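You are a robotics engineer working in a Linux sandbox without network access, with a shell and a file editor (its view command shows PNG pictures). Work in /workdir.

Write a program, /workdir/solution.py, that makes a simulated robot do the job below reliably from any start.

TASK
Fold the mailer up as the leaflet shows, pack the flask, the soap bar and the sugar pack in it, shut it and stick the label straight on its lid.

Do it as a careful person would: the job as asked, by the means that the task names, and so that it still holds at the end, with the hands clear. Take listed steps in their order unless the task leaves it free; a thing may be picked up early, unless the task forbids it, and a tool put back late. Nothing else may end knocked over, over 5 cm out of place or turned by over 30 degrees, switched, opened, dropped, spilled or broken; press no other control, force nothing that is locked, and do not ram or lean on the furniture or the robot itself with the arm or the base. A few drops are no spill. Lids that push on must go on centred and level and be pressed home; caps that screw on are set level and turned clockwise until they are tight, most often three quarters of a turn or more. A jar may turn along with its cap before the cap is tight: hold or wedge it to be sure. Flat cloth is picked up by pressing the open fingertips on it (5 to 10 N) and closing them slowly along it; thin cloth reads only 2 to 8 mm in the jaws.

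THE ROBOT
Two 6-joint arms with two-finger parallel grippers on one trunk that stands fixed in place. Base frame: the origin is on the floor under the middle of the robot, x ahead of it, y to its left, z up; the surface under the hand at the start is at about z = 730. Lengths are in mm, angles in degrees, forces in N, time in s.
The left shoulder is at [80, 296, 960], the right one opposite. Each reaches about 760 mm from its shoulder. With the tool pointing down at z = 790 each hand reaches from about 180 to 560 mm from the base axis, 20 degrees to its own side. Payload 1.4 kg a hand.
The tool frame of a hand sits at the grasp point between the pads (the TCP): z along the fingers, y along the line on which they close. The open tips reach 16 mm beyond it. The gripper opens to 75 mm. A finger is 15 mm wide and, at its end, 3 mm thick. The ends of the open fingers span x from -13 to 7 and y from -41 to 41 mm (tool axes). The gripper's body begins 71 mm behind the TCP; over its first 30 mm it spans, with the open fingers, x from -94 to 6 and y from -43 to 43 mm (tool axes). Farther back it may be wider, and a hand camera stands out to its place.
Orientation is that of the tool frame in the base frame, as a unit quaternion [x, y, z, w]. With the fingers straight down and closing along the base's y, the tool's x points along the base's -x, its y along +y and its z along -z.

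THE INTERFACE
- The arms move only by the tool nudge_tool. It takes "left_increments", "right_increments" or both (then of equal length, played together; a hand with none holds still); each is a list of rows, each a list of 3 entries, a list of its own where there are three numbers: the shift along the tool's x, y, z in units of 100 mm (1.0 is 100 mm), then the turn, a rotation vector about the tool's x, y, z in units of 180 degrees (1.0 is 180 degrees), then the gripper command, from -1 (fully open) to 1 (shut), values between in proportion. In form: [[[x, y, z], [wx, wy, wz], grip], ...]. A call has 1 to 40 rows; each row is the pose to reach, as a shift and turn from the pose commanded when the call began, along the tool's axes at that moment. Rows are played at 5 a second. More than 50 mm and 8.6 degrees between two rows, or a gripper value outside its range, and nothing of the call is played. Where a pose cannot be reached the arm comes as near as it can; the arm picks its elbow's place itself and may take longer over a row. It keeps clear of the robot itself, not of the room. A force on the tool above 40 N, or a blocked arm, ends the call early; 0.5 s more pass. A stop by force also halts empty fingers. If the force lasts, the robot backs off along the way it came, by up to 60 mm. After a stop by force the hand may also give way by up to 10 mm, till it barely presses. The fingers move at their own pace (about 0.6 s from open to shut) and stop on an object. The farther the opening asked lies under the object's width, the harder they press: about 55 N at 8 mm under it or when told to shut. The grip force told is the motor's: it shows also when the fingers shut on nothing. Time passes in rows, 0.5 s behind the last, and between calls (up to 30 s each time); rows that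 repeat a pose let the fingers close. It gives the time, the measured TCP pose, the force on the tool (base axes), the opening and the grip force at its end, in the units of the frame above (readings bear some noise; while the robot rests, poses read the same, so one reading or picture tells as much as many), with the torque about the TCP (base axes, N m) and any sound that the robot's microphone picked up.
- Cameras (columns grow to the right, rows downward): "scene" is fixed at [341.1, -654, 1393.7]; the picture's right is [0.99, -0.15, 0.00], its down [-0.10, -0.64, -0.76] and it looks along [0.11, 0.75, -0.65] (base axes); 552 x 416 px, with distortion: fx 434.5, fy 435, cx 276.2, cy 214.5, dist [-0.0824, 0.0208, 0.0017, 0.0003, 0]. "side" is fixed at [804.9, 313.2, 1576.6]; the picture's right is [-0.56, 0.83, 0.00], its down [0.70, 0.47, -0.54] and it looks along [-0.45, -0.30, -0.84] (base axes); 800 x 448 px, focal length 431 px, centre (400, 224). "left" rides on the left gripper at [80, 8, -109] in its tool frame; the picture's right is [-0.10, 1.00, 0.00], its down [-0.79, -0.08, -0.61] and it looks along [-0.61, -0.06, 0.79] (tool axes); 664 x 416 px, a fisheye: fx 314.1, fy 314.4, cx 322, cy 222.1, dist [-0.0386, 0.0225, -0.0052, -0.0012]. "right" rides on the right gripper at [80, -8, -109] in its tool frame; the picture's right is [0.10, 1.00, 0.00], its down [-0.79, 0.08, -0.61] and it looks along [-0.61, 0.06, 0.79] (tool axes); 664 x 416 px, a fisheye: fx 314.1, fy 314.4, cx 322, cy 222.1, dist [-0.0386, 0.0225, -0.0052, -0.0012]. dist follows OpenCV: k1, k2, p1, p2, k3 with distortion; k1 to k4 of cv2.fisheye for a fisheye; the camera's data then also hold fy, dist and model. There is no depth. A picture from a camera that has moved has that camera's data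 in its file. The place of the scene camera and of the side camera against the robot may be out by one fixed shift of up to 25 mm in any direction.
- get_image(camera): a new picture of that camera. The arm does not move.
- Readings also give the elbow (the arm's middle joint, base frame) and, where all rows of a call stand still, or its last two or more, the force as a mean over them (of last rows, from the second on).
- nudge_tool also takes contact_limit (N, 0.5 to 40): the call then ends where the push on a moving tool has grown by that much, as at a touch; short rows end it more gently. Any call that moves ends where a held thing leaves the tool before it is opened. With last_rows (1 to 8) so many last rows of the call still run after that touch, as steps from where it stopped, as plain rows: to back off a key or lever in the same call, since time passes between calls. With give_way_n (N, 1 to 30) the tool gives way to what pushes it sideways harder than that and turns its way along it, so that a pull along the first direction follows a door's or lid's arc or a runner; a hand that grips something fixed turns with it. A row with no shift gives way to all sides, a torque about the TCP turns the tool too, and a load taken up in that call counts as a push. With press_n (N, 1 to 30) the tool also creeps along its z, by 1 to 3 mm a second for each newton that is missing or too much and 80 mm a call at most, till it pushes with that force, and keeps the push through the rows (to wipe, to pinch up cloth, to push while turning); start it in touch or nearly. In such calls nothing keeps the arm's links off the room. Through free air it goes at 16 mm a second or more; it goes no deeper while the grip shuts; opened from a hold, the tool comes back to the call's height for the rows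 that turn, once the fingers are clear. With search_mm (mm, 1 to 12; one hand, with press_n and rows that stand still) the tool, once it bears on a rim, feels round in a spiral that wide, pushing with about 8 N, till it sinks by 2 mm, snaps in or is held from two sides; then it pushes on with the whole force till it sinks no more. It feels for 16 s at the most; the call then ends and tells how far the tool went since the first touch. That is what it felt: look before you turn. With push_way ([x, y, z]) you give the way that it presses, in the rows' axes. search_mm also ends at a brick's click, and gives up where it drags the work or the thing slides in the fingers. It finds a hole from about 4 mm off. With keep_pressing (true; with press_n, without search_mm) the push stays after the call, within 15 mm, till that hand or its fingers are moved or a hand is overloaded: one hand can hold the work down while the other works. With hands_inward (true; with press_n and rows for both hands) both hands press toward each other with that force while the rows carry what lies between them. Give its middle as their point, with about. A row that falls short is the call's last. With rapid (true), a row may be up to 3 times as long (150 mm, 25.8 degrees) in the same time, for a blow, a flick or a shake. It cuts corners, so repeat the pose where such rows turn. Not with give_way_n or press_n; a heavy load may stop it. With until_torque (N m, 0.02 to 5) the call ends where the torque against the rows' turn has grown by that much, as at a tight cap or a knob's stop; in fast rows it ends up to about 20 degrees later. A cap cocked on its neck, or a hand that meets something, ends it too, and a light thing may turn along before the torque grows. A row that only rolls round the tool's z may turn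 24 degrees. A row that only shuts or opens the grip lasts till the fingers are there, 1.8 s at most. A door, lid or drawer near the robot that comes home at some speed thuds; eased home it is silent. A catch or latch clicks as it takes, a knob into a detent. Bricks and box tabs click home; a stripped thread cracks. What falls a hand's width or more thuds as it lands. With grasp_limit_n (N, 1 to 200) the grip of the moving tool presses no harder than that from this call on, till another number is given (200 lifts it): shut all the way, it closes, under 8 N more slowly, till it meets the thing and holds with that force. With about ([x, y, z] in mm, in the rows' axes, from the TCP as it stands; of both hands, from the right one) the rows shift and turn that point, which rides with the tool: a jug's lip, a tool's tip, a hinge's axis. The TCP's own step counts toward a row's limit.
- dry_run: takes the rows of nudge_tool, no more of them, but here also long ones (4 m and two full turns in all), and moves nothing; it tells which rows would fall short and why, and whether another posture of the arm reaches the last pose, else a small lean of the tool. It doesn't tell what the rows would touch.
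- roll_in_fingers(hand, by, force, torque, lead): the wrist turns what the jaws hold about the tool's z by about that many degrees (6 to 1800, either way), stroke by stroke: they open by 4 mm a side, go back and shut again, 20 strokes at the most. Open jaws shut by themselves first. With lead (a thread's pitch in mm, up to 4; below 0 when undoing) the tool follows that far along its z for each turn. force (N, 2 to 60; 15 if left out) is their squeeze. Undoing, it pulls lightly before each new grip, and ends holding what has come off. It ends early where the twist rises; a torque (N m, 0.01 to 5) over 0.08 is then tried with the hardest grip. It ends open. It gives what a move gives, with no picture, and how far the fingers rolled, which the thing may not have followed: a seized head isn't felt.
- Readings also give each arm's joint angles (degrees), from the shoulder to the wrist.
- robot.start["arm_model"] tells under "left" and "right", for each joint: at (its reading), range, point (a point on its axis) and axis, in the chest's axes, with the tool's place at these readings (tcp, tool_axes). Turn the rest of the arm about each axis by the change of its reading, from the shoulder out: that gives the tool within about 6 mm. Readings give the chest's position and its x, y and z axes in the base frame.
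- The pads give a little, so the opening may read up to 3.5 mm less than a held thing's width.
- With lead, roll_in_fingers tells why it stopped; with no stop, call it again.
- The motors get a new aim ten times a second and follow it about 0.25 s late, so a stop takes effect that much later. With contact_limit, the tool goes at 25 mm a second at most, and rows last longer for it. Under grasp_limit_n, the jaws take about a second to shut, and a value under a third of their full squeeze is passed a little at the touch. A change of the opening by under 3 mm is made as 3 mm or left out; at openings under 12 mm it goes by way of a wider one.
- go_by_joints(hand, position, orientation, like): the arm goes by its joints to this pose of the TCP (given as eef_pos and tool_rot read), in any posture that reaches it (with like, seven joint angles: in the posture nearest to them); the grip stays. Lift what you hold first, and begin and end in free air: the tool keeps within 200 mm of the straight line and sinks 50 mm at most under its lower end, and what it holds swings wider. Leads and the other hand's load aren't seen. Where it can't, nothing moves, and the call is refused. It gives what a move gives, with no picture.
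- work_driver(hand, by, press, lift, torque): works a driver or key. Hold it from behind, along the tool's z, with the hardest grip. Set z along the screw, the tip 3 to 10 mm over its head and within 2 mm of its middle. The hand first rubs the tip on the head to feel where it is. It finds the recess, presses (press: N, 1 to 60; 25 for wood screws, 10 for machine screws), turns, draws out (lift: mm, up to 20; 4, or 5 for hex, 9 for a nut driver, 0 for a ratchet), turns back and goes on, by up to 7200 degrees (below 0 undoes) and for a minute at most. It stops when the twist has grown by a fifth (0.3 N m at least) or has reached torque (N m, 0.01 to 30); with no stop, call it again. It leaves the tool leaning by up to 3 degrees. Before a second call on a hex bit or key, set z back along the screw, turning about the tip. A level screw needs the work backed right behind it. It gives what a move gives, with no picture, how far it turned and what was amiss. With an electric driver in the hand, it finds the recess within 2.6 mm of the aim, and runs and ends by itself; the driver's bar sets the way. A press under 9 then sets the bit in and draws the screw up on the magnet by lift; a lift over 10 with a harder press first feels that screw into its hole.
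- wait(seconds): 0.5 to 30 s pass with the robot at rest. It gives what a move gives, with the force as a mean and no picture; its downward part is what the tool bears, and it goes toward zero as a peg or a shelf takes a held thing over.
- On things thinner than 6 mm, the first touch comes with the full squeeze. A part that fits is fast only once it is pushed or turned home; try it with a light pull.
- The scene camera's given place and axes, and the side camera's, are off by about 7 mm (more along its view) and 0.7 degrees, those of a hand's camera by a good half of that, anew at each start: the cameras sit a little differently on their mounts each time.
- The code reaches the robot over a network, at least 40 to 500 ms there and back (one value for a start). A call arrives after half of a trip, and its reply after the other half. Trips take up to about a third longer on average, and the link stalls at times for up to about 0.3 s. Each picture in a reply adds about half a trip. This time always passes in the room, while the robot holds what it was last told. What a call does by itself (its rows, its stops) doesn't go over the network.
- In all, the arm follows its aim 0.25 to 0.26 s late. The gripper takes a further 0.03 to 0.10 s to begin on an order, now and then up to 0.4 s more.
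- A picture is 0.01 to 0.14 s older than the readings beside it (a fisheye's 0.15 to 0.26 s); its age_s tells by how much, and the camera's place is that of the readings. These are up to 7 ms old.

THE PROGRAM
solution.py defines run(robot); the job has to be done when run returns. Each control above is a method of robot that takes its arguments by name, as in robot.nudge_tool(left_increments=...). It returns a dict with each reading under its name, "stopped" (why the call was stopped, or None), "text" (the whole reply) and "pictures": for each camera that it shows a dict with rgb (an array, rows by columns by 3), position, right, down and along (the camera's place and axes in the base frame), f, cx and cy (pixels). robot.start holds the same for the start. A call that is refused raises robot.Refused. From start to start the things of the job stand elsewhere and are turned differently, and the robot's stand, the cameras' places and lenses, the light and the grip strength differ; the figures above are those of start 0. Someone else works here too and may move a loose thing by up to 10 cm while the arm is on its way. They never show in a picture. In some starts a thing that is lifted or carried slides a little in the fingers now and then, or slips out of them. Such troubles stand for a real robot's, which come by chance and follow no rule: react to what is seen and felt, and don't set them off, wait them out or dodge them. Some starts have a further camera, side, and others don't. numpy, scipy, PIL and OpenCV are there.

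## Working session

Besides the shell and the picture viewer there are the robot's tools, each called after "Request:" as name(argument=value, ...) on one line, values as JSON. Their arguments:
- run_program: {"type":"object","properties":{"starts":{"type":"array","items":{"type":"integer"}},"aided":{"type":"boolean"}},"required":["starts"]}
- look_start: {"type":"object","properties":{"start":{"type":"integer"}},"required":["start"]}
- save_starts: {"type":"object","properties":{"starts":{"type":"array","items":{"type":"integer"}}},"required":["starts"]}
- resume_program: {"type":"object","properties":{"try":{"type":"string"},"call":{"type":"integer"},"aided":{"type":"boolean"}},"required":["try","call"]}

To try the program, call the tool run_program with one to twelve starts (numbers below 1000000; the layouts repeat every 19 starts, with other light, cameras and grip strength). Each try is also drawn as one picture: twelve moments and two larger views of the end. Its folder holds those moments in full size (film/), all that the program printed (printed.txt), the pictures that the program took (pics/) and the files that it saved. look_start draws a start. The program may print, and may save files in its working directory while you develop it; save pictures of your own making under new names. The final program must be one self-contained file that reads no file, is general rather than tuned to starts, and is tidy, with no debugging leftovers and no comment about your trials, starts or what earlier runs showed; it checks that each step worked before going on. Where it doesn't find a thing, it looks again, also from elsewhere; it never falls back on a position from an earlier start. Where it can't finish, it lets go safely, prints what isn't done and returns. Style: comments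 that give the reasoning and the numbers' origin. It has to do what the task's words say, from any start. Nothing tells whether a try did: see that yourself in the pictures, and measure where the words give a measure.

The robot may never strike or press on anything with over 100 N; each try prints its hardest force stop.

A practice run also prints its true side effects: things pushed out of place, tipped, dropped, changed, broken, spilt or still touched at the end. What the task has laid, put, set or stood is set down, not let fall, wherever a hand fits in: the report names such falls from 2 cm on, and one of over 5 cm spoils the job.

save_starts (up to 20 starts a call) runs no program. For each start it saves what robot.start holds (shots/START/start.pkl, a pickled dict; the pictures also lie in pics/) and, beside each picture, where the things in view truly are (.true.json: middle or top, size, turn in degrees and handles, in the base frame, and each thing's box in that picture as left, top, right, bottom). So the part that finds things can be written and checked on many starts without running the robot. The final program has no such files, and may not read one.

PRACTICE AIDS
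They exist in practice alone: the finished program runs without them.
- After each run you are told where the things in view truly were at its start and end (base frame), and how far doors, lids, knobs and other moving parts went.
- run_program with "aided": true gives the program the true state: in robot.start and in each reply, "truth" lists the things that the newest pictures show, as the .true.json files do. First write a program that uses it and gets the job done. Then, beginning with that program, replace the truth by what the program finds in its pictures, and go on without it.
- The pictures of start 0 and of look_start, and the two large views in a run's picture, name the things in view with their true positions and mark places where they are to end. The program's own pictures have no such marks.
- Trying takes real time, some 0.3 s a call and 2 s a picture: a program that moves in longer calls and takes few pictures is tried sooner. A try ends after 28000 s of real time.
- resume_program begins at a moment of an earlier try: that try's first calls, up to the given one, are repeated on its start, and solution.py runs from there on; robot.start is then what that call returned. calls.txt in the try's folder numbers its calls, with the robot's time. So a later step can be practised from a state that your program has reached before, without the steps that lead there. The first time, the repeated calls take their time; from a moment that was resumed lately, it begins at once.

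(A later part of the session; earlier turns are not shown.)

```bash
cd /workdir && export OMP_NUM_THREADS=1; cat > /tmp/rl.py <<'E'
import sys; sys.path.insert(0,'/workdir/tools')
from fast import *
R=Run(sys.argv[1]); lo,hi=int(sys.argv[2]),int(sys.argv[3]); R.ref(lo); side=sys.argv[4] if len(sys.argv)>4 else 'left'
for i in range(lo,hi+1):
    if R.S[i][3]!='nudge_tool': continue
    h=R.hand(i); r=R.S[i][2]; p=R.tip(i,h); m=R.TT[i-R.n0]['mailer']; a=R.b.arms[h]
    F=force(R.b,h,R.S[i+1][1][h]['told'],np.array(r[h+'_joint angles'])[a.USED])
    print(i,h[0],*p.round().astype(int),f"w{R.width(i,h):.0f} g{r[h+'_grip_force']:.0f} F{F[2]:.0f}",'/'.join(map(str,R.ang(i,side+' outer',side+' top',side+' inner'))),'f%d b%d'%tuple(R.ang(i,'front','back')),f"z{m['centre'][2]-731:.0f}" if m['centre'][2]>732 else '',r.get('heard') or '','reach' if 'out of reach' in r['text'] else '')
E
python3 /tmp/rl.py 101:101 474 640 | paste -sd'|' | cut -c1-9000
```

```text
475 l -203 -20 34 w56 g0 F-2 19/42/21 f82 b86 z2  |476 l -148 -19 39 w56 g0 F-3 54/63/40 f82 b87 z2  |477 l -137 -17 50 w48 g0 F-3 53/60/42 f82 b87 z2  |478 l -127 -17 58 w44 g1 F-3 52/57/42 f82 b87 z2  |479 l -110 -16 65 w48 g1 F-4 70/50/35 f82 b87 z2  |480 l -95 -17 59 w48 g1 F-4 89/46/29 f83 b87 z2  |481 l -90 -18 49 w50 g0 F-7 86/59/46 f83 b87   |482 l -88 -17 37 w40 g0 F-5 90/72/61 f83 b86   |483 l -97 -17 32 w20 g1 F2 89/82/82 f83 b86   |484 l -99 -17 38 w14 g42 F3 89/76/96 f84 b85 z4  |485 l -101 -18 33 w9 g31 F11 90/69/111 f84 b85   |486 l -101 -20 32 w14 g1 F3 90/69/107 f84 b85   |487 l -103 -18 32 w9 g15 F10 90/70/110 f84 b85   |488 l -103 -20 29 w9 g15 F-4 90/70/110 f84 b85   |489 l -104 -22 26 w9 g14 F-9 90/70/110 f84 b85   |490 l -104 -23 26 w9 g15 F-13 90/70/110 f84 b85   |491 l -105 -24 24 w9 g15 F-16 90/70/110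 f84 b85   |492 l -103 -19 28 w9 g14 F-8 90/70/110 f84 b85   |493 l -104 -18 35 w14 g0 F10 90/69/109 f84 b85   |494 l -103 -19 35 w9 g22 F8 90/70/110 f84 b85 z2  |495 l -103 -20 31 w9 g21 F-4 90/70/110 f84 b85   |496 l -104 -22 30 w9 g22 F-6 90/70/110 f84 b85   |497 l -103 -22 29 w9 g21 F-10 90/70/110 f84 b85   |498 l -104 -23 28 w9 g21 F-14 90/70/110 f84 b85   |499 l -101 -19 31 w9 g21 F-8 90/70/110 f84 b85   |500 l -104 -19 35 w14 g0 F10 90/69/109 f84 b85   |501 l -103 -18 36 w9 g29 F9 90/69/111 f84 b85 z2  |502 r 97 11 5 w2 g51 F3 90/70/111 f84 b85 z2  |503 r 97 -13 28 w26 g0 F6 90/70/110 f84 b83 z2  |504 r 97 -13 28 w2 g26 F1 90/70/110 f84 b83 z2  |505 r 95 -15 17 w2 g27 F-20 90/70/110 f91 b83 z2  |506 r 97 -9 21 w2 g26 F-4 90/70/110 f91 b83 z2  |507 r 98 22 27 w26 g0 F-6 90/70/110 f91 b83 z2  |508 r 97 23 28 w2 g28 F-4 90/70/110 f91 b83 z2  |509 r 96 12 16 w2 g24 F-22 90/70/110 f91 b91 z2  |510 l -100 -20 34 w15 g1 F1 90/69/102 f84 b91   |511 l -103 -19 35 w9 g31 F7 90/69/111 f84 b91   |512 l -102 -22 31 w9 g31 F-7 90/69/111 f84 b91   |513 l -104 -23 29 w9 g31 F-12 90/69/111 f84 b91   |514 l -104 -24 28 w9 g31 F-17 90/69/111 f84 b91   |515 l -105 -27 26 w9 g32 F-19 90/69/111 f84 b91   |516 l -102 -21 31 w9 g32 F-8 90/69/111 f84 b91   |517 l -101 -17 35 w15 g1 F8 90/68/103 f84 b91   |518 l -102 -19 35 w9 g22 F3 90/68/112 f84 b91   |519 l -103 -19 33 w9 g22 F-5 90/68/112 f84 b91   |520 l -103 -22 31 w9 g22 F-8 90/68/112 f84 b91   |521 l -104 -22 30 w9 g22 F-12 90/68/112 f84 b91   |522 l -104 -23 29 w9 g22 F-16 90/68/112 f84 b91   |523 l -102 -20 33 w9 g23 F-7 90/68/112 f84 b91   |524 l -102 -20 32 w30 g0 F-0 89/67/97 f84 b91   |525 l -104 -34 114 w30 g0 F8 89/66/90 f84 b92   |527 l -101 0 109 w0 g12 F2 88/65/84 f84 b92   |529 l -102 -4 102 w0 g12 F-7 88/65/83 f84 b92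   |530 l -101 -2 83 w0 g12 F-6 88/65/81 f84 b92   |531 l -100 -3 68 w0 g11 F-9 88/65/79 f84 b92   |532 l -102 -3 66 w0 g11 F-12 88/67/75 f84 b92   |533 l -101 -6 66 w0 g12 F-11 87/69/70 f84 b92   |534 l -102 -7 64 w0 g11 F-16 87/74/65 f84 b91   |535 l -104 -8 61 w0 g12 F-20 87/77/60 f84 b91   |536 l -104 -10 59 w0 g11 F-22 86/79/55 f85 b91   |537 l -100 -4 66 w0 g11 F-6 87/80/54 f85 b91   |538 l -101 2 111 w0 g12 F7 87/65/65 f85 b92   |540 l -97 -1 108 w0 g12 F2 86/61/66 f84 b92   |542 l -98 -1 101 w0 g12 F-7 86/59/66 f84 b92   |543 l -96 -1 83 w0 g11 F-6 86/59/66 f84 b92   |544 l -98 -2 68 w0 g11 F-8 86/59/66 f84 b92   |545 l -98 -4 66 w0 g12 F-9 86/59/66 f84 b92   |546 l -100 -5 65 w0 g11 F-16 86/64/59 f84 b92   |547 l -100 -5 64 w0 g11 F-15 85/66/59 f84 b92   |548 l -100 -7 63 w0 g12 F-16 85/68/57 f84 b92   |549 l -102 -10 59 w0 g12 F-22 84/74/47 f84 b92   |550 l -100 -1 66 w0 g12 F-5 84/74/47 f84 b92   |551 l -98 0 112 w0 g12 F7 85/63/61 f84 b92   |553 l -107 -3 109 w0 g12 F3 85/60/63 f84 b92   |555 l -107 -3 103 w0 g12 F-5 84/58/63 f84 b92   |556 l -107 -4 84 w0 g11 F-5 84/57/63 f84 b92   |557 l -107 -5 69 w0 g11 F-8 84/56/63 f84 b92   |558 l -108 -6 68 w0 g12 F-10 84/58/61 f84 b92   |559 l -109 -8 66 w0 g11 F-13 84/60/60 f84 b92   |560 l -109 -9 65 w0 g11 F-17 83/65/54 f84 b92   |561 l -110 -11 62 w0 g11 F-18 82/71/46 f84 b92   |562 l -111 -13 60 w0 g11 F-23 82/75/41 f84 b92   |563 l -108 -6 67 w0 g12 F-6 82/74/41 f85 b92   |564 l -104 3 113 w0 g12 F5 82/61/60 f85 b92   |565 r 96 15 18 w3 g24 F-6 82/58/63 f84 b92   |566 l -226 -17 44 w75 g0 F2 51/45/63 f84 b92   |568 l -202 -1 34 w56 g0 F-2 51/45/63 f84 b92   |569 l -143 -2 42 w56 g1 F-2 70/49/63 f84 b92   |570 l -135 0 50 w48 g0 F-3 75/49/63 f84 b92   |571 l -124 -1 59 w45 g0 F-3 55/45/63 f84 b92   |572 l -107 0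 65 w48 g0 F-4 75/45/63 f84 b92   |573 l -96 1 58 w48 g1 F-5 85/42/63 f84 b92   |574 l -90 2 49 w48 g0 F-6 86/43/68 f84 b92   |575 l -89 1 36 w41 g1 F0 86/51/84 f84 b92   |576 l -97 1 31 w20 g2 F5 89/62/103 f84 b91   |577 l -101 2 35 w9 g51 F7 90/66/114 f84 b91 z2  |578 l -101 2 35 w15 g1 F0 90/66/107 f84 b91 z2  |579 l -102 3 35 w9 g28 F6 90/67/113 f84 b91 z2  |580 l -102 -1 29 w9 g29 F-8 90/68/112 f84 b91   |581 l -103 -3 28 w9 g29 F-11 90/68/112 f84 b91   |582 l -102 -4 27 w9 g29 F-16 90/68/112 f84 b91   reach|583 l -102 -3 28 w9 g29 F-13 90/68/112 f84 b91   reach|584 l -102 -3 28 w9 g29 F-13 90/68/112 f84 b91   reach|585 l -102 -3 28 w9 g29 F-13 90/68/112 f84 b91   reach|586 l -101 1 31 w9 g30 F-7 90/68/112 f84 b91   |587 l -100 3 35 w14 g2 F7 90/67/106 f84 b91   |588 l -101 2 35 w9 g10 F2 90/68/112 f84 b91   |589 l -101 -1 32 w9 g10 F-6 90/68/112 f84 b91   |590 l -102 -2 30 w9 g11 F-10 90/68/112 f84 b91   |591 l -102 -4 28 w9 g11 F-14 90/68/112 f84 b91   |592 l -102 -5 27 w9 g11 F-16 90/69/111 f84 b91   |593 l -101 -1 31 w9 g11 F-4 90/69/111 f84 b91   |594 l -101 3 34 w16 g0 F6 89/67/103 f84 b91   |595 l -101 1 34 w9 g35 F5 90/69/111 f84 b91   |596 r 96 18 21 w2 g23 F2 90/69/111 f84 b91   |597 r 97 -14 28 w27 g0 F11 90/69/111 f84 b87   |598 r 98 -14 28 w2 g27 F1 90/69/111 f84 b83   |599 r 96 -15 18 w2 g28 F-20 90/69/111 f91 b83   |600 r 100 -10 21 w2 g27 F-5 90/69/111 f91 b83   |601 r 99 22 26 w26 g0 F-2 90/69/111 f91 b83   |602 r 98 23 26 w2 g26 F2 90/69/111 f91 b83   |603 r 95 14 18 w2 g24 F-22 90/68/112 f91 b87   |604 l -99 1 34 w15 g1 F-0 89/67/104 f91 b87   |605 l -102 2 34 w9 g31 F2 90/69/111 f91 b87   |606 l -102 -2 30 w9 g31 F-10 90/69/111 f91 b87   |607 l -101 -4 28 w9 g31 F-14 90/69/111 f91 b87   |608 l -101 -4 28 w9 g30 F-17 90/69/111 f91 b87   reach|609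 l -103 -4 28 w9 g30 F-14 90/69/111 f91 b87   reach|610 l -103 -4 28 w9 g30 F-14 90/69/111 f91 b87   reach|611 l -103 -4 28 w9 g31 F-14 90/69/111 f91 b87   reach|612 l -101 0 32 w9 g31 F-6 90/69/111 f91 b87   |613 l -101 3 34 w15 g1 F8 89/68/104 f91 b87   |614 l -101 1 34 w9 g31 F3 90/69/111 f91 b87   |615 l -102 0 32 w9 g30 F-6 90/69/111 f91 b87   |616 l -103 -2 29 w9 g31 F-10 90/69/111 f91 b87   |617 l -102 -4 29 w9 g31 F-14 90/69/111 f91 b87   |618 l -102 -5 28 w9 g31 F-17 90/69/111 f91 b87   reach|619 l -101 0 32 w9 g31 F-6 90/68/112 f91 b87   |620 l -100 1 33 w30 g0 F-2 88/65/96 f91 b87   |621 l -100 -21 113 w30 g0 F7 88/45/66 f91 b87   |625 r 96 19 21 w2 g23 F-12 88/45/66 f91 b87   |628 l -219 -11 45 w75 g0 F3 51/45/66 f91 b86   |630 l -202 2 34 w56 g0 F-1 51/45/66 f91 b86   |631 l -142 1 42 w56 g1 F-4 70/50/66 f91 b87   |632 l -134 2 49 w48 g0 F-4 75/50/64 f91 b87   |633 l -123 2 59 w45 g0 F-3 55/45/64 f91 b87   |634 l -106 2 65 w48 g0 F-3 75/45/64 f91 b87   |635 l -93 2 58 w48 g0 F-5 90/45/64 f91 b87   |636 l -88 3 50 w51 g1 F-6 88/45/64 f91 b87   |637 l -90 3 35 w39 g0 F-0 86/56/82 f91 b87   |638 l -96 2 31 w20 g1 F4 89/66/98 f91 b87   |639 l -102 3 36 w9 g51 F7 90/70/110 f91 b87 z2  |640 l -99 2 35 w15 g1 F1 89/68/104 f91 b87 z2  
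```

```bash
cd /workdir && export OMP_NUM_THREADS=1; cat > /tmp/ck.py <<'E'
import sys,re; sys.path.insert(0,'/workdir/tools')
from fast import *
def f(run):
    D={int(l.split()[2]):n for n,l in lines(run,r'DONE')}
    nm={l.split()[3]:n for n,l in lines(run,r'DONE')}
    if 'crease_end' not in nm: return ''
    R=Run(run); lo=nm['crease_end']; hi=min(nm.get('fold_right_side',max(R.S)-1),lo+330); s=f'{run:8s}'
    for i in range(lo,hi):
        if R.S[i][3]!='nudge_tool': continue
        h=R.hand(i); r=R.S[i][2]; kw=R.S[i][4]; g=r[h+'_grip_force']; a=R.b.arms[h]
        if kw.get('grasp_limit_n') in (8,12): s+=f" {h[0]}{kw['grasp_limit_n']}:{g:.0f}"+'(%d,%d)'%tuple(R.ang(i,'front','back'))*(kw['grasp_limit_n']==12)
        k=str(r.get('heard')).count('click')
        if k:
            F=force(R.b,h,R.S[i+1][1][h]['told'],np.array(r[h+'_joint angles'])[a.USED])
            s+=f" {'*'*k}w{R.width(i,h):.0f}F{-F[2]:.0f}"
    return s
for r in sys.argv[1:]: each(f,r)
E
python3 /tmp/ck.py 098 099 101 | cut -c1-300
```

```text
098:38   l12:10(84,88) **w9F14 r12:11(89,88) **w9F16
098:39   **w15F-2 l12:7(88,88) r12:20(88,88) **w9F-6
098:42   l12:10(83,86) **w9F16 r12:11(89,87) r8:9 r12:10(89,89) **w9F-6
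098:47   l12:8(83,89) **w10F12 r12:11(89,89) r8:8 r12:11(89,89) r8:18 **w0F8
098:50   l12:34(84,87) l8:8 **w9F12 r12:19(87,87) r8:7 **w9F7
098:54   **w0F5 **w15F-3 r12:8(89,89)
098:67   l12:10(83,88) l8:24 l12:28(84,91) l8:8 **w9F7 **w15F-3 r12:12(89,89)
098:68   l12:10(83,88) **w9F11 **w15F-0 r12:9(88,88)
098:71   l12:32(84,85) l8:19 l12:10(85,91) l8:11 **w0F8 r12:9(89,89) r8:5 **w0F-4
098:75   l12:10(83,89) l8:21 **w9F5 **w15F-2 r12:31(89,89)
098:82   l12:9(83,87) l8:22 l12:18(84,91) l8:23 **w0F9 r12:10(87,87) **w9F15
098:93   l12:22(84,87) **w9F21 r12:15(89,87) r8:7 **w10F3
099:42   l12:8(83,85) **w9F13 **w15F0 r12:32(89,89)
099:47   l12:9(83,86) l8:21 l12:13(85,91) **w9F15 **w15F-1 r12:9(89,90)
099:49   l12:7(83,88) **w10F12 r12:8(88,88) r8:10 **w10F16
099:68   l12:12(84,85) l8:21 l12:30(91,91) l8:25 **w9F19 r12:31(88,89) **w9F7
099:97   l12:8(84,89) **w10F11 r12:10(87,87) **w9F13
099:98   l12:8(83,88) **w9F10 **w15F-4 r12:8(89,89)
099:100  l12:11(83,88) l8:10 **w14F2 l12:30(91,88) **w14F-5 r12:13(89,88)
099:101  l12:9(83,87) **w10F17 r12:8(87,87) r8:7 r12:8(87,87) r8:8 r12:32(88,87) r8:16 **w0F7
099:108  l12:8(84,88) **w9F11 **w15F-5 r12:12(89,89)
099:110  l12:11(83,88) l8:18 l12:20(85,91) l8:27 **w0F8 **w15F-0 r12:13(89,89)
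099:113  l12:9(84,89) **w9F16 **w15F1 r12:31(89,89)
101:47   l12:25(83,85) l8:7 l12:26(85,91) l8:6 l12:15(85,91) l8:5 l12:25(91,91) l8:25 l12:19(91,91) l8:5 l12:9(85,91) l8:27 **w0F13 **w15F-1 r12:31(89,89)
101:96   l12:9(84,86) **w9F15 r12:7(87,86) r8:7 r12:22(87,87) r8:21 r12:11(88,87) r8:9 **w9F16
101:101  l12:15(84,85) l8:22 l12:31(84,91) l8:22 l12:28(84,91) l8:10 l12:31(91,87) l8:31 l12:24(91,87) l8:11 l12:31(91,87) l8:32 l12:11(91,87) l8:18 l12:31(91,85) l8:28
101:102  **w15F-4 l12:20(88,88) **w9F-15
101:103 
101:107  **w15F-3 l12:32(88,88) r12:10(89,88) **w9F-6
101:108  l12:20(83,88) l8:27 l12:8(91,91) **w10F8 r12:10(90,89) r8:10 r12:21(89,89) **w9F17
101:109  l12:9(84,87) **w9F13 **w14F-3 r12:11(89,89)
101:111  **w15F-5 l12:8(87,88) r12:32(89,88) r8:7 **w0F13
101:112  l12:9(84,85) **w9F14 **w15F-4 r12:20(89,89)
101:114  l12:21(82,89) l8:6 l12:19(83,91) l8:10 l12:15(84,88) l8:26 l12:8(84,91) l8:23 l12:9(85,91) l8:31 l12:24(84,91) l8:5
```

```bash
cd /workdir && export OMP_NUM_THREADS=1; cat > /tmp/e3.py <<'E'
import sys; sys.path.insert(0,'/workdir/tools')
from ed import *
sub('src/fold.py','''        """Take a rolled side anew at T. The jaws open first, since a hard grip often stays when less is asked."""
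        self.go(side, self.here(side), T, opening=[15, 15], speed=5)
        self.go(side, T, opening=0, grasp_limit_n=force, hold=7)
''','''        """Take a rolled side anew at T. The jaws often pass a light grip at the touch, and their friction keeps the harder one;
        they are then asked for a width instead, at 7 N for each mm under the card's."""
        arm, opening = self.arms[side], 0
        for _ in range(4):
            self.go(side, self.here(side), T, opening=[15, 15], speed=5)
            self.go(side, T, opening=opening, grasp_limit_n=force, hold=7)
            if 4 < arm.squeeze < 1.25 * force:
                break
            opening = (opening + arm.squeeze / 7 if opening else arm.width) - force / 7
''')
sub('src/job.py','''    def draw_down(self, side, Y):
        pass
''','''    def draw_down(self, side, Y):
        pass

    def regrip(self, side, T, force):
        pass
''')
E
python3 /tmp/e3.py; python3 tools/build.py all; cp -r src old/src_102; python3 - <<'E'
import re
s=open('/workdir/tools/lib.py').read()
s=s.replace("white_balance(Picture(c,st['pictures'][c]),card_points(pose([*m['centre'][:2],TABLE],rot('z',m['yaw'])),{}))","rough_balance(Picture(c,st['pictures'][c]))")
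open('/workdir/tools/lib.py','w').write(s)
E
time tools/mocks.sh 10 1; N=4 tools/mocksum.sh 10 1
```

```text
== 10 mock ok, calls 855, 95 s slides 0
[332] site 378 63 -97 c1.2
== 1 mock ok, calls 834, 94 s slides 0
[336] site 379 -43 -88 c1.2
real	1m35.957s
user	2m57.765s
sys	0m0.256s
```

Request:
run_program(starts=[101,103,105,114,115,116,117,118,119,123,125,129], aided=true)

```text
start 101: the program ran to its end; ended at 2102 s after 859 calls; force stops 0; side effects: none; picture: runs/103_start101/film.png
truly, at the start (base frame, mm): mailer middle [334.0, -68.0, 731.0], turned -99.0 degrees; flask middle [465.0, 206.0, 740.0], turned -18.0 degrees; mailer inside top [338.0, -68.0, 733.0], turned -99.0 degrees; soap bar middle [653.0, 300.0, 740.0], turned 170.0 degrees; sugar pack middle [236.0, 383.0, 740.0], turned 83.0 degrees; label middle [301.0, -401.0, 805.0], turned -102.0 degrees; mailer front wall middle [245.0, -54.0, 731.0], turned to 0.0 degrees (shut 90.0, open 0.0); mailer right outer wall middle [313.0, -201.0, 731.0], turned to -0.0 degrees (shut 90.0, open 0.0); mailer back wall middle [423.0, -82.0, 731.0], turned to -0.0 degrees (shut 90.0, open 0.0); mailer right front ear middle [226.0, -179.0, 731.0], turned to -0.0 degrees (shut 90.0, open 0.0); mailer right wall top middle [308.0, -236.0, 731.0], turned to 0.0 degrees (shut 90.0, open 0.0); mailer right back ear middle [402.0, -206.0, 731.0], turned to 0.0 degrees (shut 90.0, open 0.0); mailer left outer wall middle [355.0, 66.0, 731.0], turned to -0.0 degrees (shut 90.0, open 0.0); mailer right inner wall middle [302.0, -269.0, 731.0], turned to 0.0 degrees (shut 90.0, open 0.0); mailer left front ear middle [265.0, 71.0, 731.0], turned to -0.0 degrees (shut 90.0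, open 0.0); mailer left back ear middle [441.0, 43.0, 731.0], turned to 0.0 degrees (shut 90.0, open 0.0)
truly, at the end (base frame, mm): mailer middle [415.0, -33.0, 731.0], turned -92.0 degrees; flask middle [425.0, -34.0, 743.0], turned -2.0 degrees; mailer inside top [419.0, -33.0, 733.0], turned -92.0 degrees; soap bar middle [429.0, -81.0, 743.0], turned -180.0 degrees; sugar pack middle [429.0, 12.0, 743.0], turned -2.0 degrees; label middle [419.0, -47.0, 794.0], turned -92.0 degrees; label feeder middle [360.0, -413.0, 767.0], turned -102.0 degrees; mailer right wall top middle [412.0, -133.0, 795.0], turned to 81.6 degrees (shut 90.0, open 0.0); mailer right front ear middle [379.0, -131.0, 762.0], turned to 89.5 degrees (shut 90.0, open 0.0); mailer right outer wall middle [411.0, -136.0, 763.0], turned to 89.6 degrees (shut 90.0, open 0.0); mailer right inner wall middle [412.0, -129.0, 764.0], turned to 97.7 degrees (shut 90.0, open 0.0); mailer right lid wing middle [413.0, -121.0, 769.0], turned to 97.7 degrees (shut 90.0, open 0.0); mailer right back ear middle [444.0, -134.0, 761.0], turned to 89.5 degrees (shut 90.0, open 0.0); mailer left wall top middle [419.0, 68.0, 795.0], turned to 83.4 degrees (shut 90.0, open 0.0); mailer left front ear middle [386.0, 69.0, 762.0], turned to 89.5 degrees (shut 90.0, open 0.0); mailer left outer wall middle [419.0, 71.0, 763.0], turned to 89.6 degrees (shut 90.0, open 0.0)
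truly, parts that move: mailer front wall turns from 90 (shut) to 0 (open) degrees: 0 at the start, 0 to 141.3 on the way, 89.4 at the end; mailer right outer wall turns from 90 (shut) to 0 (open) degrees: -0 at the start, -0.1 to 90.4 on the way, 89.6 at the end; mailer back wall turns from 90 (shut) to 0 (open) degrees: -0 at the start, -0.1 to 91.2 on the way, 91 at the end; mailer right front ear turns from 90 (shut) to 0 (open) degrees: -0 at the start, -10.5 to 172 on the way, 89.5 at the end; mailer right wall top turns from 90 (shut) to 0 (open) degrees: 0 at the start, -2.3 to 114.5 on the way, 81.6 at the end; mailer right back ear turns from 90 (shut) to 0 (open) degrees: 0 at the start, 0 to 172 on the way, 89.5 at the end; mailer left outer wall turns from 90 (shut) to 0 (open) degrees: -0 at the start, -0 to 90.4 on the way, 89.6 at the end; mailer right inner wall turns from 90 (shut) to 0 (open) degrees: 0 at the start, -2.7 to 141.3 on the way, 97.7 at the end

start 103: the program ran to its end; ended at 2522 s after 976 calls; force stops 0; side effects: none; picture: runs/103_start103/film.png
truly, at the start (base frame, mm): mailer middle [236.0, -50.0, 731.0], turned -100.0 degrees; flask middle [293.0, 355.0, 740.0], turned 125.0 degrees; mailer inside top [240.0, -51.0, 733.0], turned -100.0 degrees; soap bar middle [430.0, 192.0, 740.0], turned -173.0 degrees; sugar pack middle [452.0, 344.0, 740.0], turned 125.0 degrees; label middle [375.0, -287.0, 805.0], turned -125.0 degrees; mailer back wall middle [326.0, -66.0, 731.0], turned to -0.0 degrees (shut 90.0, open 0.0); mailer front wall middle [147.0, -34.0, 731.0], turned to 0.0 degrees (shut 90.0, open 0.0); mailer left outer wall middle [260.0, 83.0, 731.0], turned to -0.0 degrees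 (shut 90.0, open 0.0); mailer left back ear middle [346.0, 58.0, 731.0], turned to 0.0 degrees (shut 90.0, open 0.0); mailer lid middle [413.0, -82.0, 731.0], turned to -0.0 degrees (shut 90.0, open 0.0); mailer right outer wall middle [212.0, -183.0, 731.0], turned to -0.0 degrees (shut 90.0, open 0.0); mailer right back ear middle [302.0, -190.0, 731.0], turned to 0.0 degrees (shut 90.0, open 0.0); mailer left wall top middle [266.0, 117.0, 731.0], turned to 0.0 degrees (shut 90.0, open 0.0); mailer left front ear middle [171.0, 90.0, 731.0], turned to -0.0 degrees (shut 90.0, open 0.0); mailer left lid wing middle [434.0, 31.0, 731.0], turned to 0.0 degrees (shut 90.0, open 0.0)
truly, at the end (base frame, mm): mailer middle [372.0, 62.0, 731.0], turned -84.0 degrees; mailer inside top [376.0, 62.0, 733.0], turned -84.0 degrees; soap bar middle [387.0, 17.0, 743.0], turned -175.0 degrees; label middle [376.0, 49.0, 794.0], turned -85.0 degrees; label feeder middle [425.0, -321.0, 767.0], turned -125.0 degrees; mailer left wall top middle [362.0, 162.0, 795.0], turned to 82.0 degrees (shut 90.0, open 0.0); mailer left outer wall middle [362.0, 165.0, 763.0], turned to 89.6 degrees (shut 90.0, open 0.0); mailer left front ear middle [329.0, 158.0, 762.0], turned to 89.5 degrees (shut 90.0, open 0.0); mailer left inner wall middle [362.0, 158.0, 764.0], turned to 97.3 degrees (shut 90.0, open 0.0); mailer left lid wing middle [364.0, 152.0, 769.0], turned to 95.1 degrees (shut 90.0, open 0.0); mailer left back ear middle [394.0, 165.0, 761.0], turned to 89.5 degrees (shut 90.0, open 0.0); mailer lid middle [372.0, 62.0, 792.0], turned to 91.3 degrees (shut 90.0, open 0.0); mailer right wall top middle [382.0, -38.0, 795.0], turned to 81.3 degrees (shut 90.0, open 0.0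); mailer front wall middle [313.0, 56.0, 763.0], turned to 89.4 degrees (shut 90.0, open 0.0); mailer tuck flap middle [316.0, 56.0, 762.0], turned to 88.2 degrees (shut 90.0, open 0.0); mailer right front ear middle [349.0, -41.0, 762.0], turned to 89.5 degrees (shut 90.0, open 0.0)
truly, parts that move: mailer back wall turns from 90 (shut) to 0 (open) degrees: -0 at the start, -0.3 to 91.2 on the way, 91 at the end; mailer front wall turns from 90 (shut) to 0 (open) degrees: 0 at the start, 0 to 142.4 on the way, 89.4 at the end; mailer left outer wall turns from 90 (shut) to 0 (open) degrees: -0 at the start, -0 to 90.4 on the way, 89.6 at the end; mailer left back ear turns from 90 (shut) to 0 (open) degrees: 0 at the start, 0 to 163.5 on the way, 89.5 at the end; mailer lid turns from 90 (shut) to 0 (open) degrees: -0 at the start, -2.9 to 91.5 on the way, 91.3 at the end; mailer right outer wall turns from 90 (shut) to 0 (open) degrees: -0 at the start, -0 to 90.4 on the way, 89.6 at the end; mailer right back ear turns from 90 (shut) to 0 (open) degrees: 0 at the start, 0 to 172 on the way, 89.5 at the end; mailer left wall top turns from 90 (shut) to 0 (open) degrees: 0 at the start, -2.9 to 97.3 on the way, 82 at the end

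start 105: the program ran to its end; ended at 2280 s after 965 calls; force stops 0; side effects: none; picture: runs/103_start105/film.png
truly, at the start (base frame, mm): mailer middle [388.0, 133.0, 731.0], turned -85.0 degrees; flask middle [510.0, 386.0, 740.0], turned 2.0 degrees; mailer inside top [392.0, 133.0, 733.0], turned -85.0 degrees; soap bar middle [648.0, 418.0, 740.0], turned -75.0 degrees; sugar pack middle [582.0, 526.0, 740.0], turned -6.0 degrees; label middle [456.0, -204.0, 805.0], turned -100.0 degrees; mailer right front ear middle [310.0, 0.0, 731.0], turned to -0.0 degrees (shut 90.0, open 0.0); mailer front wall middle [298.0, 125.0, 731.0], turned to 0.0 degrees (shut 90.0, open 0.0); mailer right outer wall middle [400.0, -1.0, 731.0], turned to -0.0 degrees (shut 90.0, open 0.0); mailer right wall top middle [403.0, -36.0, 731.0], turned to 0.0 degrees (shut 90.0, open 0.0); mailer right inner wall middle [406.0, -70.0, 731.0], turned to 0.0 degrees (shut 90.0, open 0.0); mailer right back ear middle [488.0, 15.0, 731.0], turned to 0.0 degrees (shut 90.0, open 0.0); mailer left front ear middle [289.0, 251.0, 731.0], turned to -0.0 degrees (shut 90.0, open 0.0); mailer back wall middle [479.0, 141.0, 731.0], turned to -0.0 degrees (shut 90.0, open 0.0); mailer left outer wall middle [377.0, 268.0, 731.0], turned to -0.0 degrees (shut 90.0, open 0.0); mailer left inner wall middle [371.0, 336.0, 731.0], turned to 0.0 degrees (shut 90.0, open 0.0)
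truly, at the end (base frame, mm): mailer middle [340.0, 22.0, 731.0], turned -90.0 degrees; flask middle [349.0, 18.0, 743.0], turned 0.0 degrees; soap bar middle [355.0, -28.0, 743.0], turned -178.0 degrees; sugar pack middle [351.0, 66.0, 743.0], turned -4.0 degrees; label middle [342.0, 10.0, 794.0], turned -91.0 degrees; mailer left wall top middle [340.0, 122.0, 795.0], turned to 81.7 degrees (shut 90.0, open 0.0); mailer left outer wall middle [340.0, 125.0, 763.0], turned to 89.6 degrees (shut 90.0, open 0.0); mailer left front ear middle [307.0, 122.0, 762.0], turned to 89.5 degrees (shut 90.0, open 0.0); red hose coupling middle [100.0, -499.0, 737.0], turned 90.0 degrees; mailer left inner wall middle [340.0, 118.0, 764.0], turned to 97.5 degrees (shut 90.0, open 0.0); mailer left lid wing middle [341.0, 112.0, 769.0], turned to 94.4 degrees (shut 90.0, open 0.0); mailer left back ear middle [373.0, 122.0, 761.0], turned to 89.5 degrees (shut 90.0, open 0.0); label feeder middle [515.0, -215.0, 767.0], turned -100.0 degrees; mailer right wall top middle [339.0, -79.0, 795.0], turned to 80.9 degrees (shut 90.0, open 0.0); mailer right outer wall middle [339.0, -82.0, 763.0], turned to 89.6 degrees (shut 90.0, open 0.0); mailer right front ear middle [306.0, -78.0, 762.0], turned to 89.5 degrees (shut 90.0, open 0.0)
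truly, parts that move: mailer right front ear turns from 90 (shut) to 0 (open) degrees: -0 at the start, -9.9 to 172 on the way, 89.5 at the end; mailer front wall turns from 90 (shut) to 0 (open) degrees: 0 at the start, 0 to 141 on the way, 89.4 at the end; mailer right outer wall turns from 90 (shut) to 0 (open) degrees: -0 at the start, -0 to 90.4 on the way, 89.6 at the end; mailer right wall top turns from 90 (shut) to 0 (open) degrees: 0 at the start, -2.9 to 110.1 on the way, 80.9 at the end; mailer right inner wall turns from 90 (shut) to 0 (open) degrees: 0 at the start, -12.7 to 130.4 on the way, 98.4 at the end; mailer right back ear turns from 90 (shut) to 0 (open) degrees: 0 at the start, 0 to 172 on the way, 89.5 at the end; mailer left front ear turns from 90 (shut) to 0 (open) degrees: -0 at the start, -9.9 to 172 on the way, 89.5 at the end; mailer back wall turns from 90 (shut) to 0 (open) degrees: -0 at the start, -0.1 to 91.2 on the way, 90.9 at the end

start 114: the program ran to its end; ended at 2240 s after 803 calls; force stops 0; side effects: none; picture: runs/103_start114/film.png
truly, at the start (base frame, mm): mailer middle [371.0, 35.0, 731.0], turned -127.0 degrees; flask middle [413.0, 320.0, 740.0], turned -149.0 degrees; mailer inside top [374.0, 33.0, 733.0], turned -127.0 degrees; soap bar middle [638.0, 232.0, 740.0], turned -177.0 degrees; sugar pack middle [545.0, 276.0, 740.0], turned 113.0 degrees; label middle [491.0, -295.0, 805.0], turned -98.0 degrees; mailer right outer wall middle [290.0, -72.0, 731.0], turned to -0.0 degrees (shut 90.0, open 0.0); mailer right back ear middle [366.0, -119.0, 731.0], turned to 0.0 degrees (shut 90.0, open 0.0); mailer right wall top middle [268.0, -100.0, 731.0], turned to 0.0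 degrees (shut 90.0, open 0.0); mailer right inner wall middle [248.0, -128.0, 731.0], turned to 0.0 degrees (shut 90.0, open 0.0); mailer left front ear middle [376.0, 190.0, 731.0], turned to -0.0 degrees (shut 90.0, open 0.0); mailer right front ear middle [224.0, -12.0, 731.0], turned to -0.0 degrees (shut 90.0, open 0.0); mailer right lid wing middle [445.0, -165.0, 731.0], turned to 0.0 degrees (shut 90.0, open 0.0); mailer back wall middle [443.0, -20.0, 731.0], turned to -0.0 degrees (shut 90.0, open 0.0); mailer front wall middle [299.0, 90.0, 731.0], turned to 0.0 degrees (shut 90.0, open 0.0); mailer lid middle [514.0, -73.0, 731.0], turned to -0.0 degrees (shut 90.0, open 0.0)
truly, at the end (base frame, mm): mailer middle [393.0, 46.0, 731.0], turned -82.0 degrees; flask middle [402.0, 47.0, 743.0], turned -172.0 degrees; soap bar middle [414.0, 1.0, 743.0], turned -171.0 degrees; sugar pack middle [398.0, 95.0, 743.0], turned -175.0 degrees; label middle [398.0, 31.0, 794.0], turned -82.0 degrees; mailer left wall top middle [380.0, 146.0, 795.0], turned to 80.7 degrees (shut 90.0, open 0.0); label feeder middle [550.0, -303.0, 767.0], turned -98.0 degrees; mailer left outer wall middle [380.0, 149.0, 763.0], turned to 89.6 degrees (shut 90.0, open 0.0); mailer left front ear middle [347.0, 141.0, 762.0], turned to 89.5 degrees (shut 90.0, open 0.0); mailer left inner wall middle [381.0, 142.0, 765.0], turned to 98.5 degrees (shut 90.0, open 0.0); mailer left lid wing middle [382.0, 135.0, 769.0], turned to 97.0 degrees (shut 90.0, open 0.0); mailer left back ear middle [412.0, 150.0, 761.0], turned to 89.6 degrees (shut 90.0, open 0.0); mailer right wall top middle [406.0, -53.0, 795.0], turned to 80.7 degrees (shut 90.0, open 0.0); mailer right front ear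 middle [374.0, -57.0, 762.0], turned to 89.5 degrees (shut 90.0, open 0.0); mailer lid middle [394.0, 46.0, 792.0], turned to 91.4 degrees (shut 90.0, open 0.0); mailer right outer wall middle [407.0, -56.0, 763.0], turned to 89.6 degrees (shut 90.0, open 0.0)
truly, parts that move: mailer right outer wall turns from 90 (shut) to 0 (open) degrees: -0 at the start, -0.3 to 90.4 on the way, 89.6 at the end; mailer right back ear turns from 90 (shut) to 0 (open) degrees: 0 at the start, 0 to 169.4 on the way, 89.5 at the end; mailer right wall top turns from 90 (shut) to 0 (open) degrees: 0 at the start, -2.8 to 98.3 on the way, 80.7 at the end; mailer right inner wall turns from 90 (shut) to 0 (open) degrees: 0 at the start, -0.2 to 124.7 on the way, 98.6 at the end; mailer left front ear turns from 90 (shut) to 0 (open) degrees: -0 at the start, -9.3 to 172 on the way, 89.5 at the end; mailer right front ear turns from 90 (shut) to 0 (open) degrees: -0 at the start, -9.3 to 172 on the way, 89.5 at the end; mailer right lid wing turns from 90 (shut) to 0 (open) degrees: 0 at the start, -0.5 to 163 on the way, 97.6 at the end; mailer back wall turns from 90 (shut) to 0 (open) degrees: -0 at the start, -0 to 91.2 on the way, 90.9 at the end

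start 115: the program ran to its end; ended at 2230 s after 810 calls; force stops 0; side effects: none; picture: runs/103_start115/film.png
truly, at the start (base frame, mm): mailer middle [359.0, 7.0, 731.0], turned -103.0 degrees; flask middle [289.0, 307.0, 740.0], turned -63.0 degrees; mailer inside top [363.0, 6.0, 733.0], turned -103.0 degrees; soap bar middle [563.0, 183.0, 740.0], turned 19.0 degrees; sugar pack middle [430.0, 386.0, 740.0], turned -178.0 degrees; label middle [481.0, -375.0, 805.0], turned -118.0 degrees; label feeder middle [534.0, -403.0, 767.0], turned -118.0 degrees; mailer left inner wall middle [406.0, 205.0, 731.0], turned to 0.0 degrees (shut 90.0, open 0.0); mailer left wall top middle [398.0, 172.0, 731.0], turned to 0.0 degrees (shut 90.0, open 0.0); mailer left front ear middle [301.0, 150.0, 731.0], turned to -0.0 degrees (shut 90.0, open 0.0); mailer left outer wall middle [390.0, 138.0, 731.0], turned to -0.0 degrees (shut 90.0, open 0.0); mailer left back ear middle [475.0, 109.0, 731.0], turned to 0.0 degrees (shut 90.0, open 0.0); mailer front wall middle [271.0, 27.0, 731.0], turned to 0.0 degrees (shut 90.0, open 0.0); mailer right inner wall middle [312.0, -192.0, 731.0], turned to 0.0 degrees (shut 90.0, open 0.0); mailer right wall top middle [320.0, -159.0, 731.0], turned to 0.0 degrees (shut 90.0, open 0.0); mailer left lid wing middle [561.0, 77.0, 731.0], turned to 0.0 degrees (shut 90.0, open 0.0)
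truly, at the end (base frame, mm): mailer middle [401.0, -29.0, 731.0], turned -97.0 degrees; flask middle [409.0, -30.0, 743.0], turned -8.0 degrees; mailer inside top [405.0, -30.0, 733.0], turned -97.0 degrees; soap bar middle [404.0, -76.0, 743.0], turned -6.0 degrees; sugar pack middle [418.0, 15.0, 743.0], turned 172.0 degrees; label middle [404.0, -41.0, 794.0], turned -97.0 degrees; label feeder middle [534.0, -403.0, 767.0], turned -118.0 degrees; mailer right wall top middle [389.0, -129.0, 795.0], turned to 81.3 degrees (shut 90.0, open 0.0); mailer right outer wall middle [389.0, -132.0, 763.0], turned to 89.6 degrees (shut 90.0, open 0.0); mailer right front ear middle [356.0, -125.0, 762.0], turned to 89.5 degrees (shut 90.0, open 0.0); mailer right inner wall middle [390.0, -125.0, 765.0], turned to 97.9 degrees (shut 90.0, open 0.0); mailer right lid wing middle [391.0, -118.0, 769.0], turned to 97.2 degrees (shut 90.0, open 0.0); mailer right back ear middle [421.0, -132.0, 761.0], turned to 89.5 degrees (shut 90.0, open 0.0); mailer left wall top middle [413.0, 70.0, 795.0], turned to 82.6 degrees (shut 90.0, open 0.0); mailer left front ear middle [380.0, 74.0, 762.0], turned to 89.5 degrees (shut 90.0, open 0.0); mailer left outer wall middle [413.0, 74.0, 763.0], turned to 89.6 degrees (shut 90.0, open 0.0)
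truly, parts that move: mailer left inner wall turns from 90 (shut) to 0 (open) degrees: 0 at the start, -17.8 to 119.7 on the way, 96.7 at the end; mailer left wall top turns from 90 (shut) to 0 (open) degrees: 0 at the start, -2.9 to 104.1 on the way, 82.6 at the end; mailer left front ear turns from 90 (shut) to 0 (open) degrees: -0 at the start, -10.4 to 172 on the way, 89.5 at the end; mailer left outer wall turns from 90 (shut) to 0 (open) degrees: -0 at the start, -0 to 90.4 on the way, 89.6 at the end; mailer left back ear turns from 90 (shut) to 0 (open) degrees: 0 at the start, 0 to 172 on the way, 89.5 at the end; mailer front wall turns from 90 (shut) to 0 (open) degrees: 0 at the start, 0 to 141.3 on the way, 89.4 at the end; mailer right inner wall turns from 90 (shut) to 0 (open) degrees: 0 at the start, -16.7 to 115 on the way, 97.9 at the end; mailer right wall top turns from 90 (shut) to 0 (open) degrees: 0 at the start, -3.1 to 100.9 on the way, 81.3 at the end

start 116: the program ran to its end; ended at 2010 s after 847 calls; force stops 0; side effects: none; picture: runs/103_start116/film.png
truly, at the start (base frame, mm): mailer middle [356.0, 137.0, 731.0], turned -130.0 degrees; flask middle [368.0, 407.0, 740.0], turned 121.0 degrees; mailer inside top [359.0, 135.0, 733.0], turned -130.0 degrees; soap bar middle [594.0, 221.0, 740.0], turned -85.0 degrees; sugar pack middle [521.0, 373.0, 740.0], turned 175.0 degrees; label middle [368.0, -313.0, 805.0], turned -117.0 degrees; mailer right wall top middle [247.0, 6.0, 731.0], turned to 0.0 degrees (shut 90.0, open 0.0); mailer right outer wall middle [270.0, 33.0, 731.0], turned to -0.0 degrees (shut 90.0, open 0.0); mailer left front ear middle [368.0, 291.0, 731.0], turned to -0.0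 degrees (shut 90.0, open 0.0); mailer right inner wall middle [226.0, -20.0, 731.0], turned to 0.0 degrees (shut 90.0, open 0.0); mailer right back ear middle [344.0, -17.0, 731.0], turned to 0.0 degrees (shut 90.0, open 0.0); mailer right front ear middle [207.0, 97.0, 731.0], turned to -0.0 degrees (shut 90.0, open 0.0); mailer left outer wall middle [442.0, 241.0, 731.0], turned to -0.0 degrees (shut 90.0, open 0.0); mailer left wall top middle [464.0, 268.0, 731.0], turned to 0.0 degrees (shut 90.0, open 0.0); mailer left inner wall middle [486.0, 294.0, 731.0], turned to 0.0 degrees (shut 90.0, open 0.0); mailer front wall middle [287.0, 195.0, 731.0], turned to 0.0 degrees (shut 90.0, open 0.0)
truly, at the end (base frame, mm): mailer middle [373.0, 41.0, 731.0], turned -89.0 degrees; mailer inside top [377.0, 42.0, 733.0], turned -89.0 degrees; soap bar middle [386.0, -4.0, 743.0], turned 1.0 degrees; sugar pack middle [391.0, 90.0, 743.0], turned 177.0 degrees; label middle [376.0, 28.0, 794.0], turned -90.0 degrees; label feeder middle [422.0, -340.0, 767.0], turned -117.0 degrees; mailer left wall top middle [372.0, 142.0, 795.0], turned to 81.5 degrees (shut 90.0, open 0.0); mailer left outer wall middle [372.0, 145.0, 763.0], turned to 89.6 degrees (shut 90.0, open 0.0); mailer left inner wall middle [372.0, 138.0, 765.0], turned to 97.7 degrees (shut 90.0, open 0.0); mailer left lid wing middle [373.0, 132.0, 769.0], turned to 94.9 degrees (shut 90.0, open 0.0); mailer left back ear middle [404.0, 142.0, 761.0], turned to 89.5 degrees (shut 90.0, open 0.0); mailer right wall top middle [374.0, -59.0, 795.0], turned to 83.3 degrees (shut 90.0, open 0.0); mailer right front ear middle [341.0, -59.0, 762.0], turned to 89.5 degrees (shut 90.0, open 0.0); mailer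 lid middle [374.0, 42.0, 792.0], turned to 91.4 degrees (shut 90.0, open 0.0); mailer right outer wall middle [374.0, -62.0, 763.0], turned to 89.6 degrees (shut 90.0, open 0.0); mailer right inner wall middle [374.0, -55.0, 764.0], turned to 96.0 degrees (shut 90.0, open 0.0)
truly, parts that move: mailer right wall top turns from 90 (shut) to 0 (open) degrees: 0 at the start, -3 to 104.3 on the way, 83.3 at the end; mailer right outer wall turns from 90 (shut) to 0 (open) degrees: -0 at the start, -0 to 90.4 on the way, 89.6 at the end; mailer left front ear turns from 90 (shut) to 0 (open) degrees: -0 at the start, -10 to 172 on the way, 89.5 at the end; mailer right inner wall turns from 90 (shut) to 0 (open) degrees: 0 at the start, -1.3 to 111.3 on the way, 96 at the end; mailer right back ear turns from 90 (shut) to 0 (open) degrees: 0 at the start, 0 to 172 on the way, 89.5 at the end; mailer right front ear turns from 90 (shut) to 0 (open) degrees: -0 at the start, -10 to 172 on the way, 89.5 at the end; mailer left outer wall turns from 90 (shut) to 0 (open) degrees: -0 at the start, -0.3 to 90.4 on the way, 89.6 at the end; mailer left wall top turns from 90 (shut) to 0 (open) degrees: 0 at the start, -2.7 to 100.8 on the way, 81.5 at the end

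start 117: the program ran to its end; ended at 2432 s after 866 calls; force stops 0; side effects: none; picture: runs/103_start117/film.png
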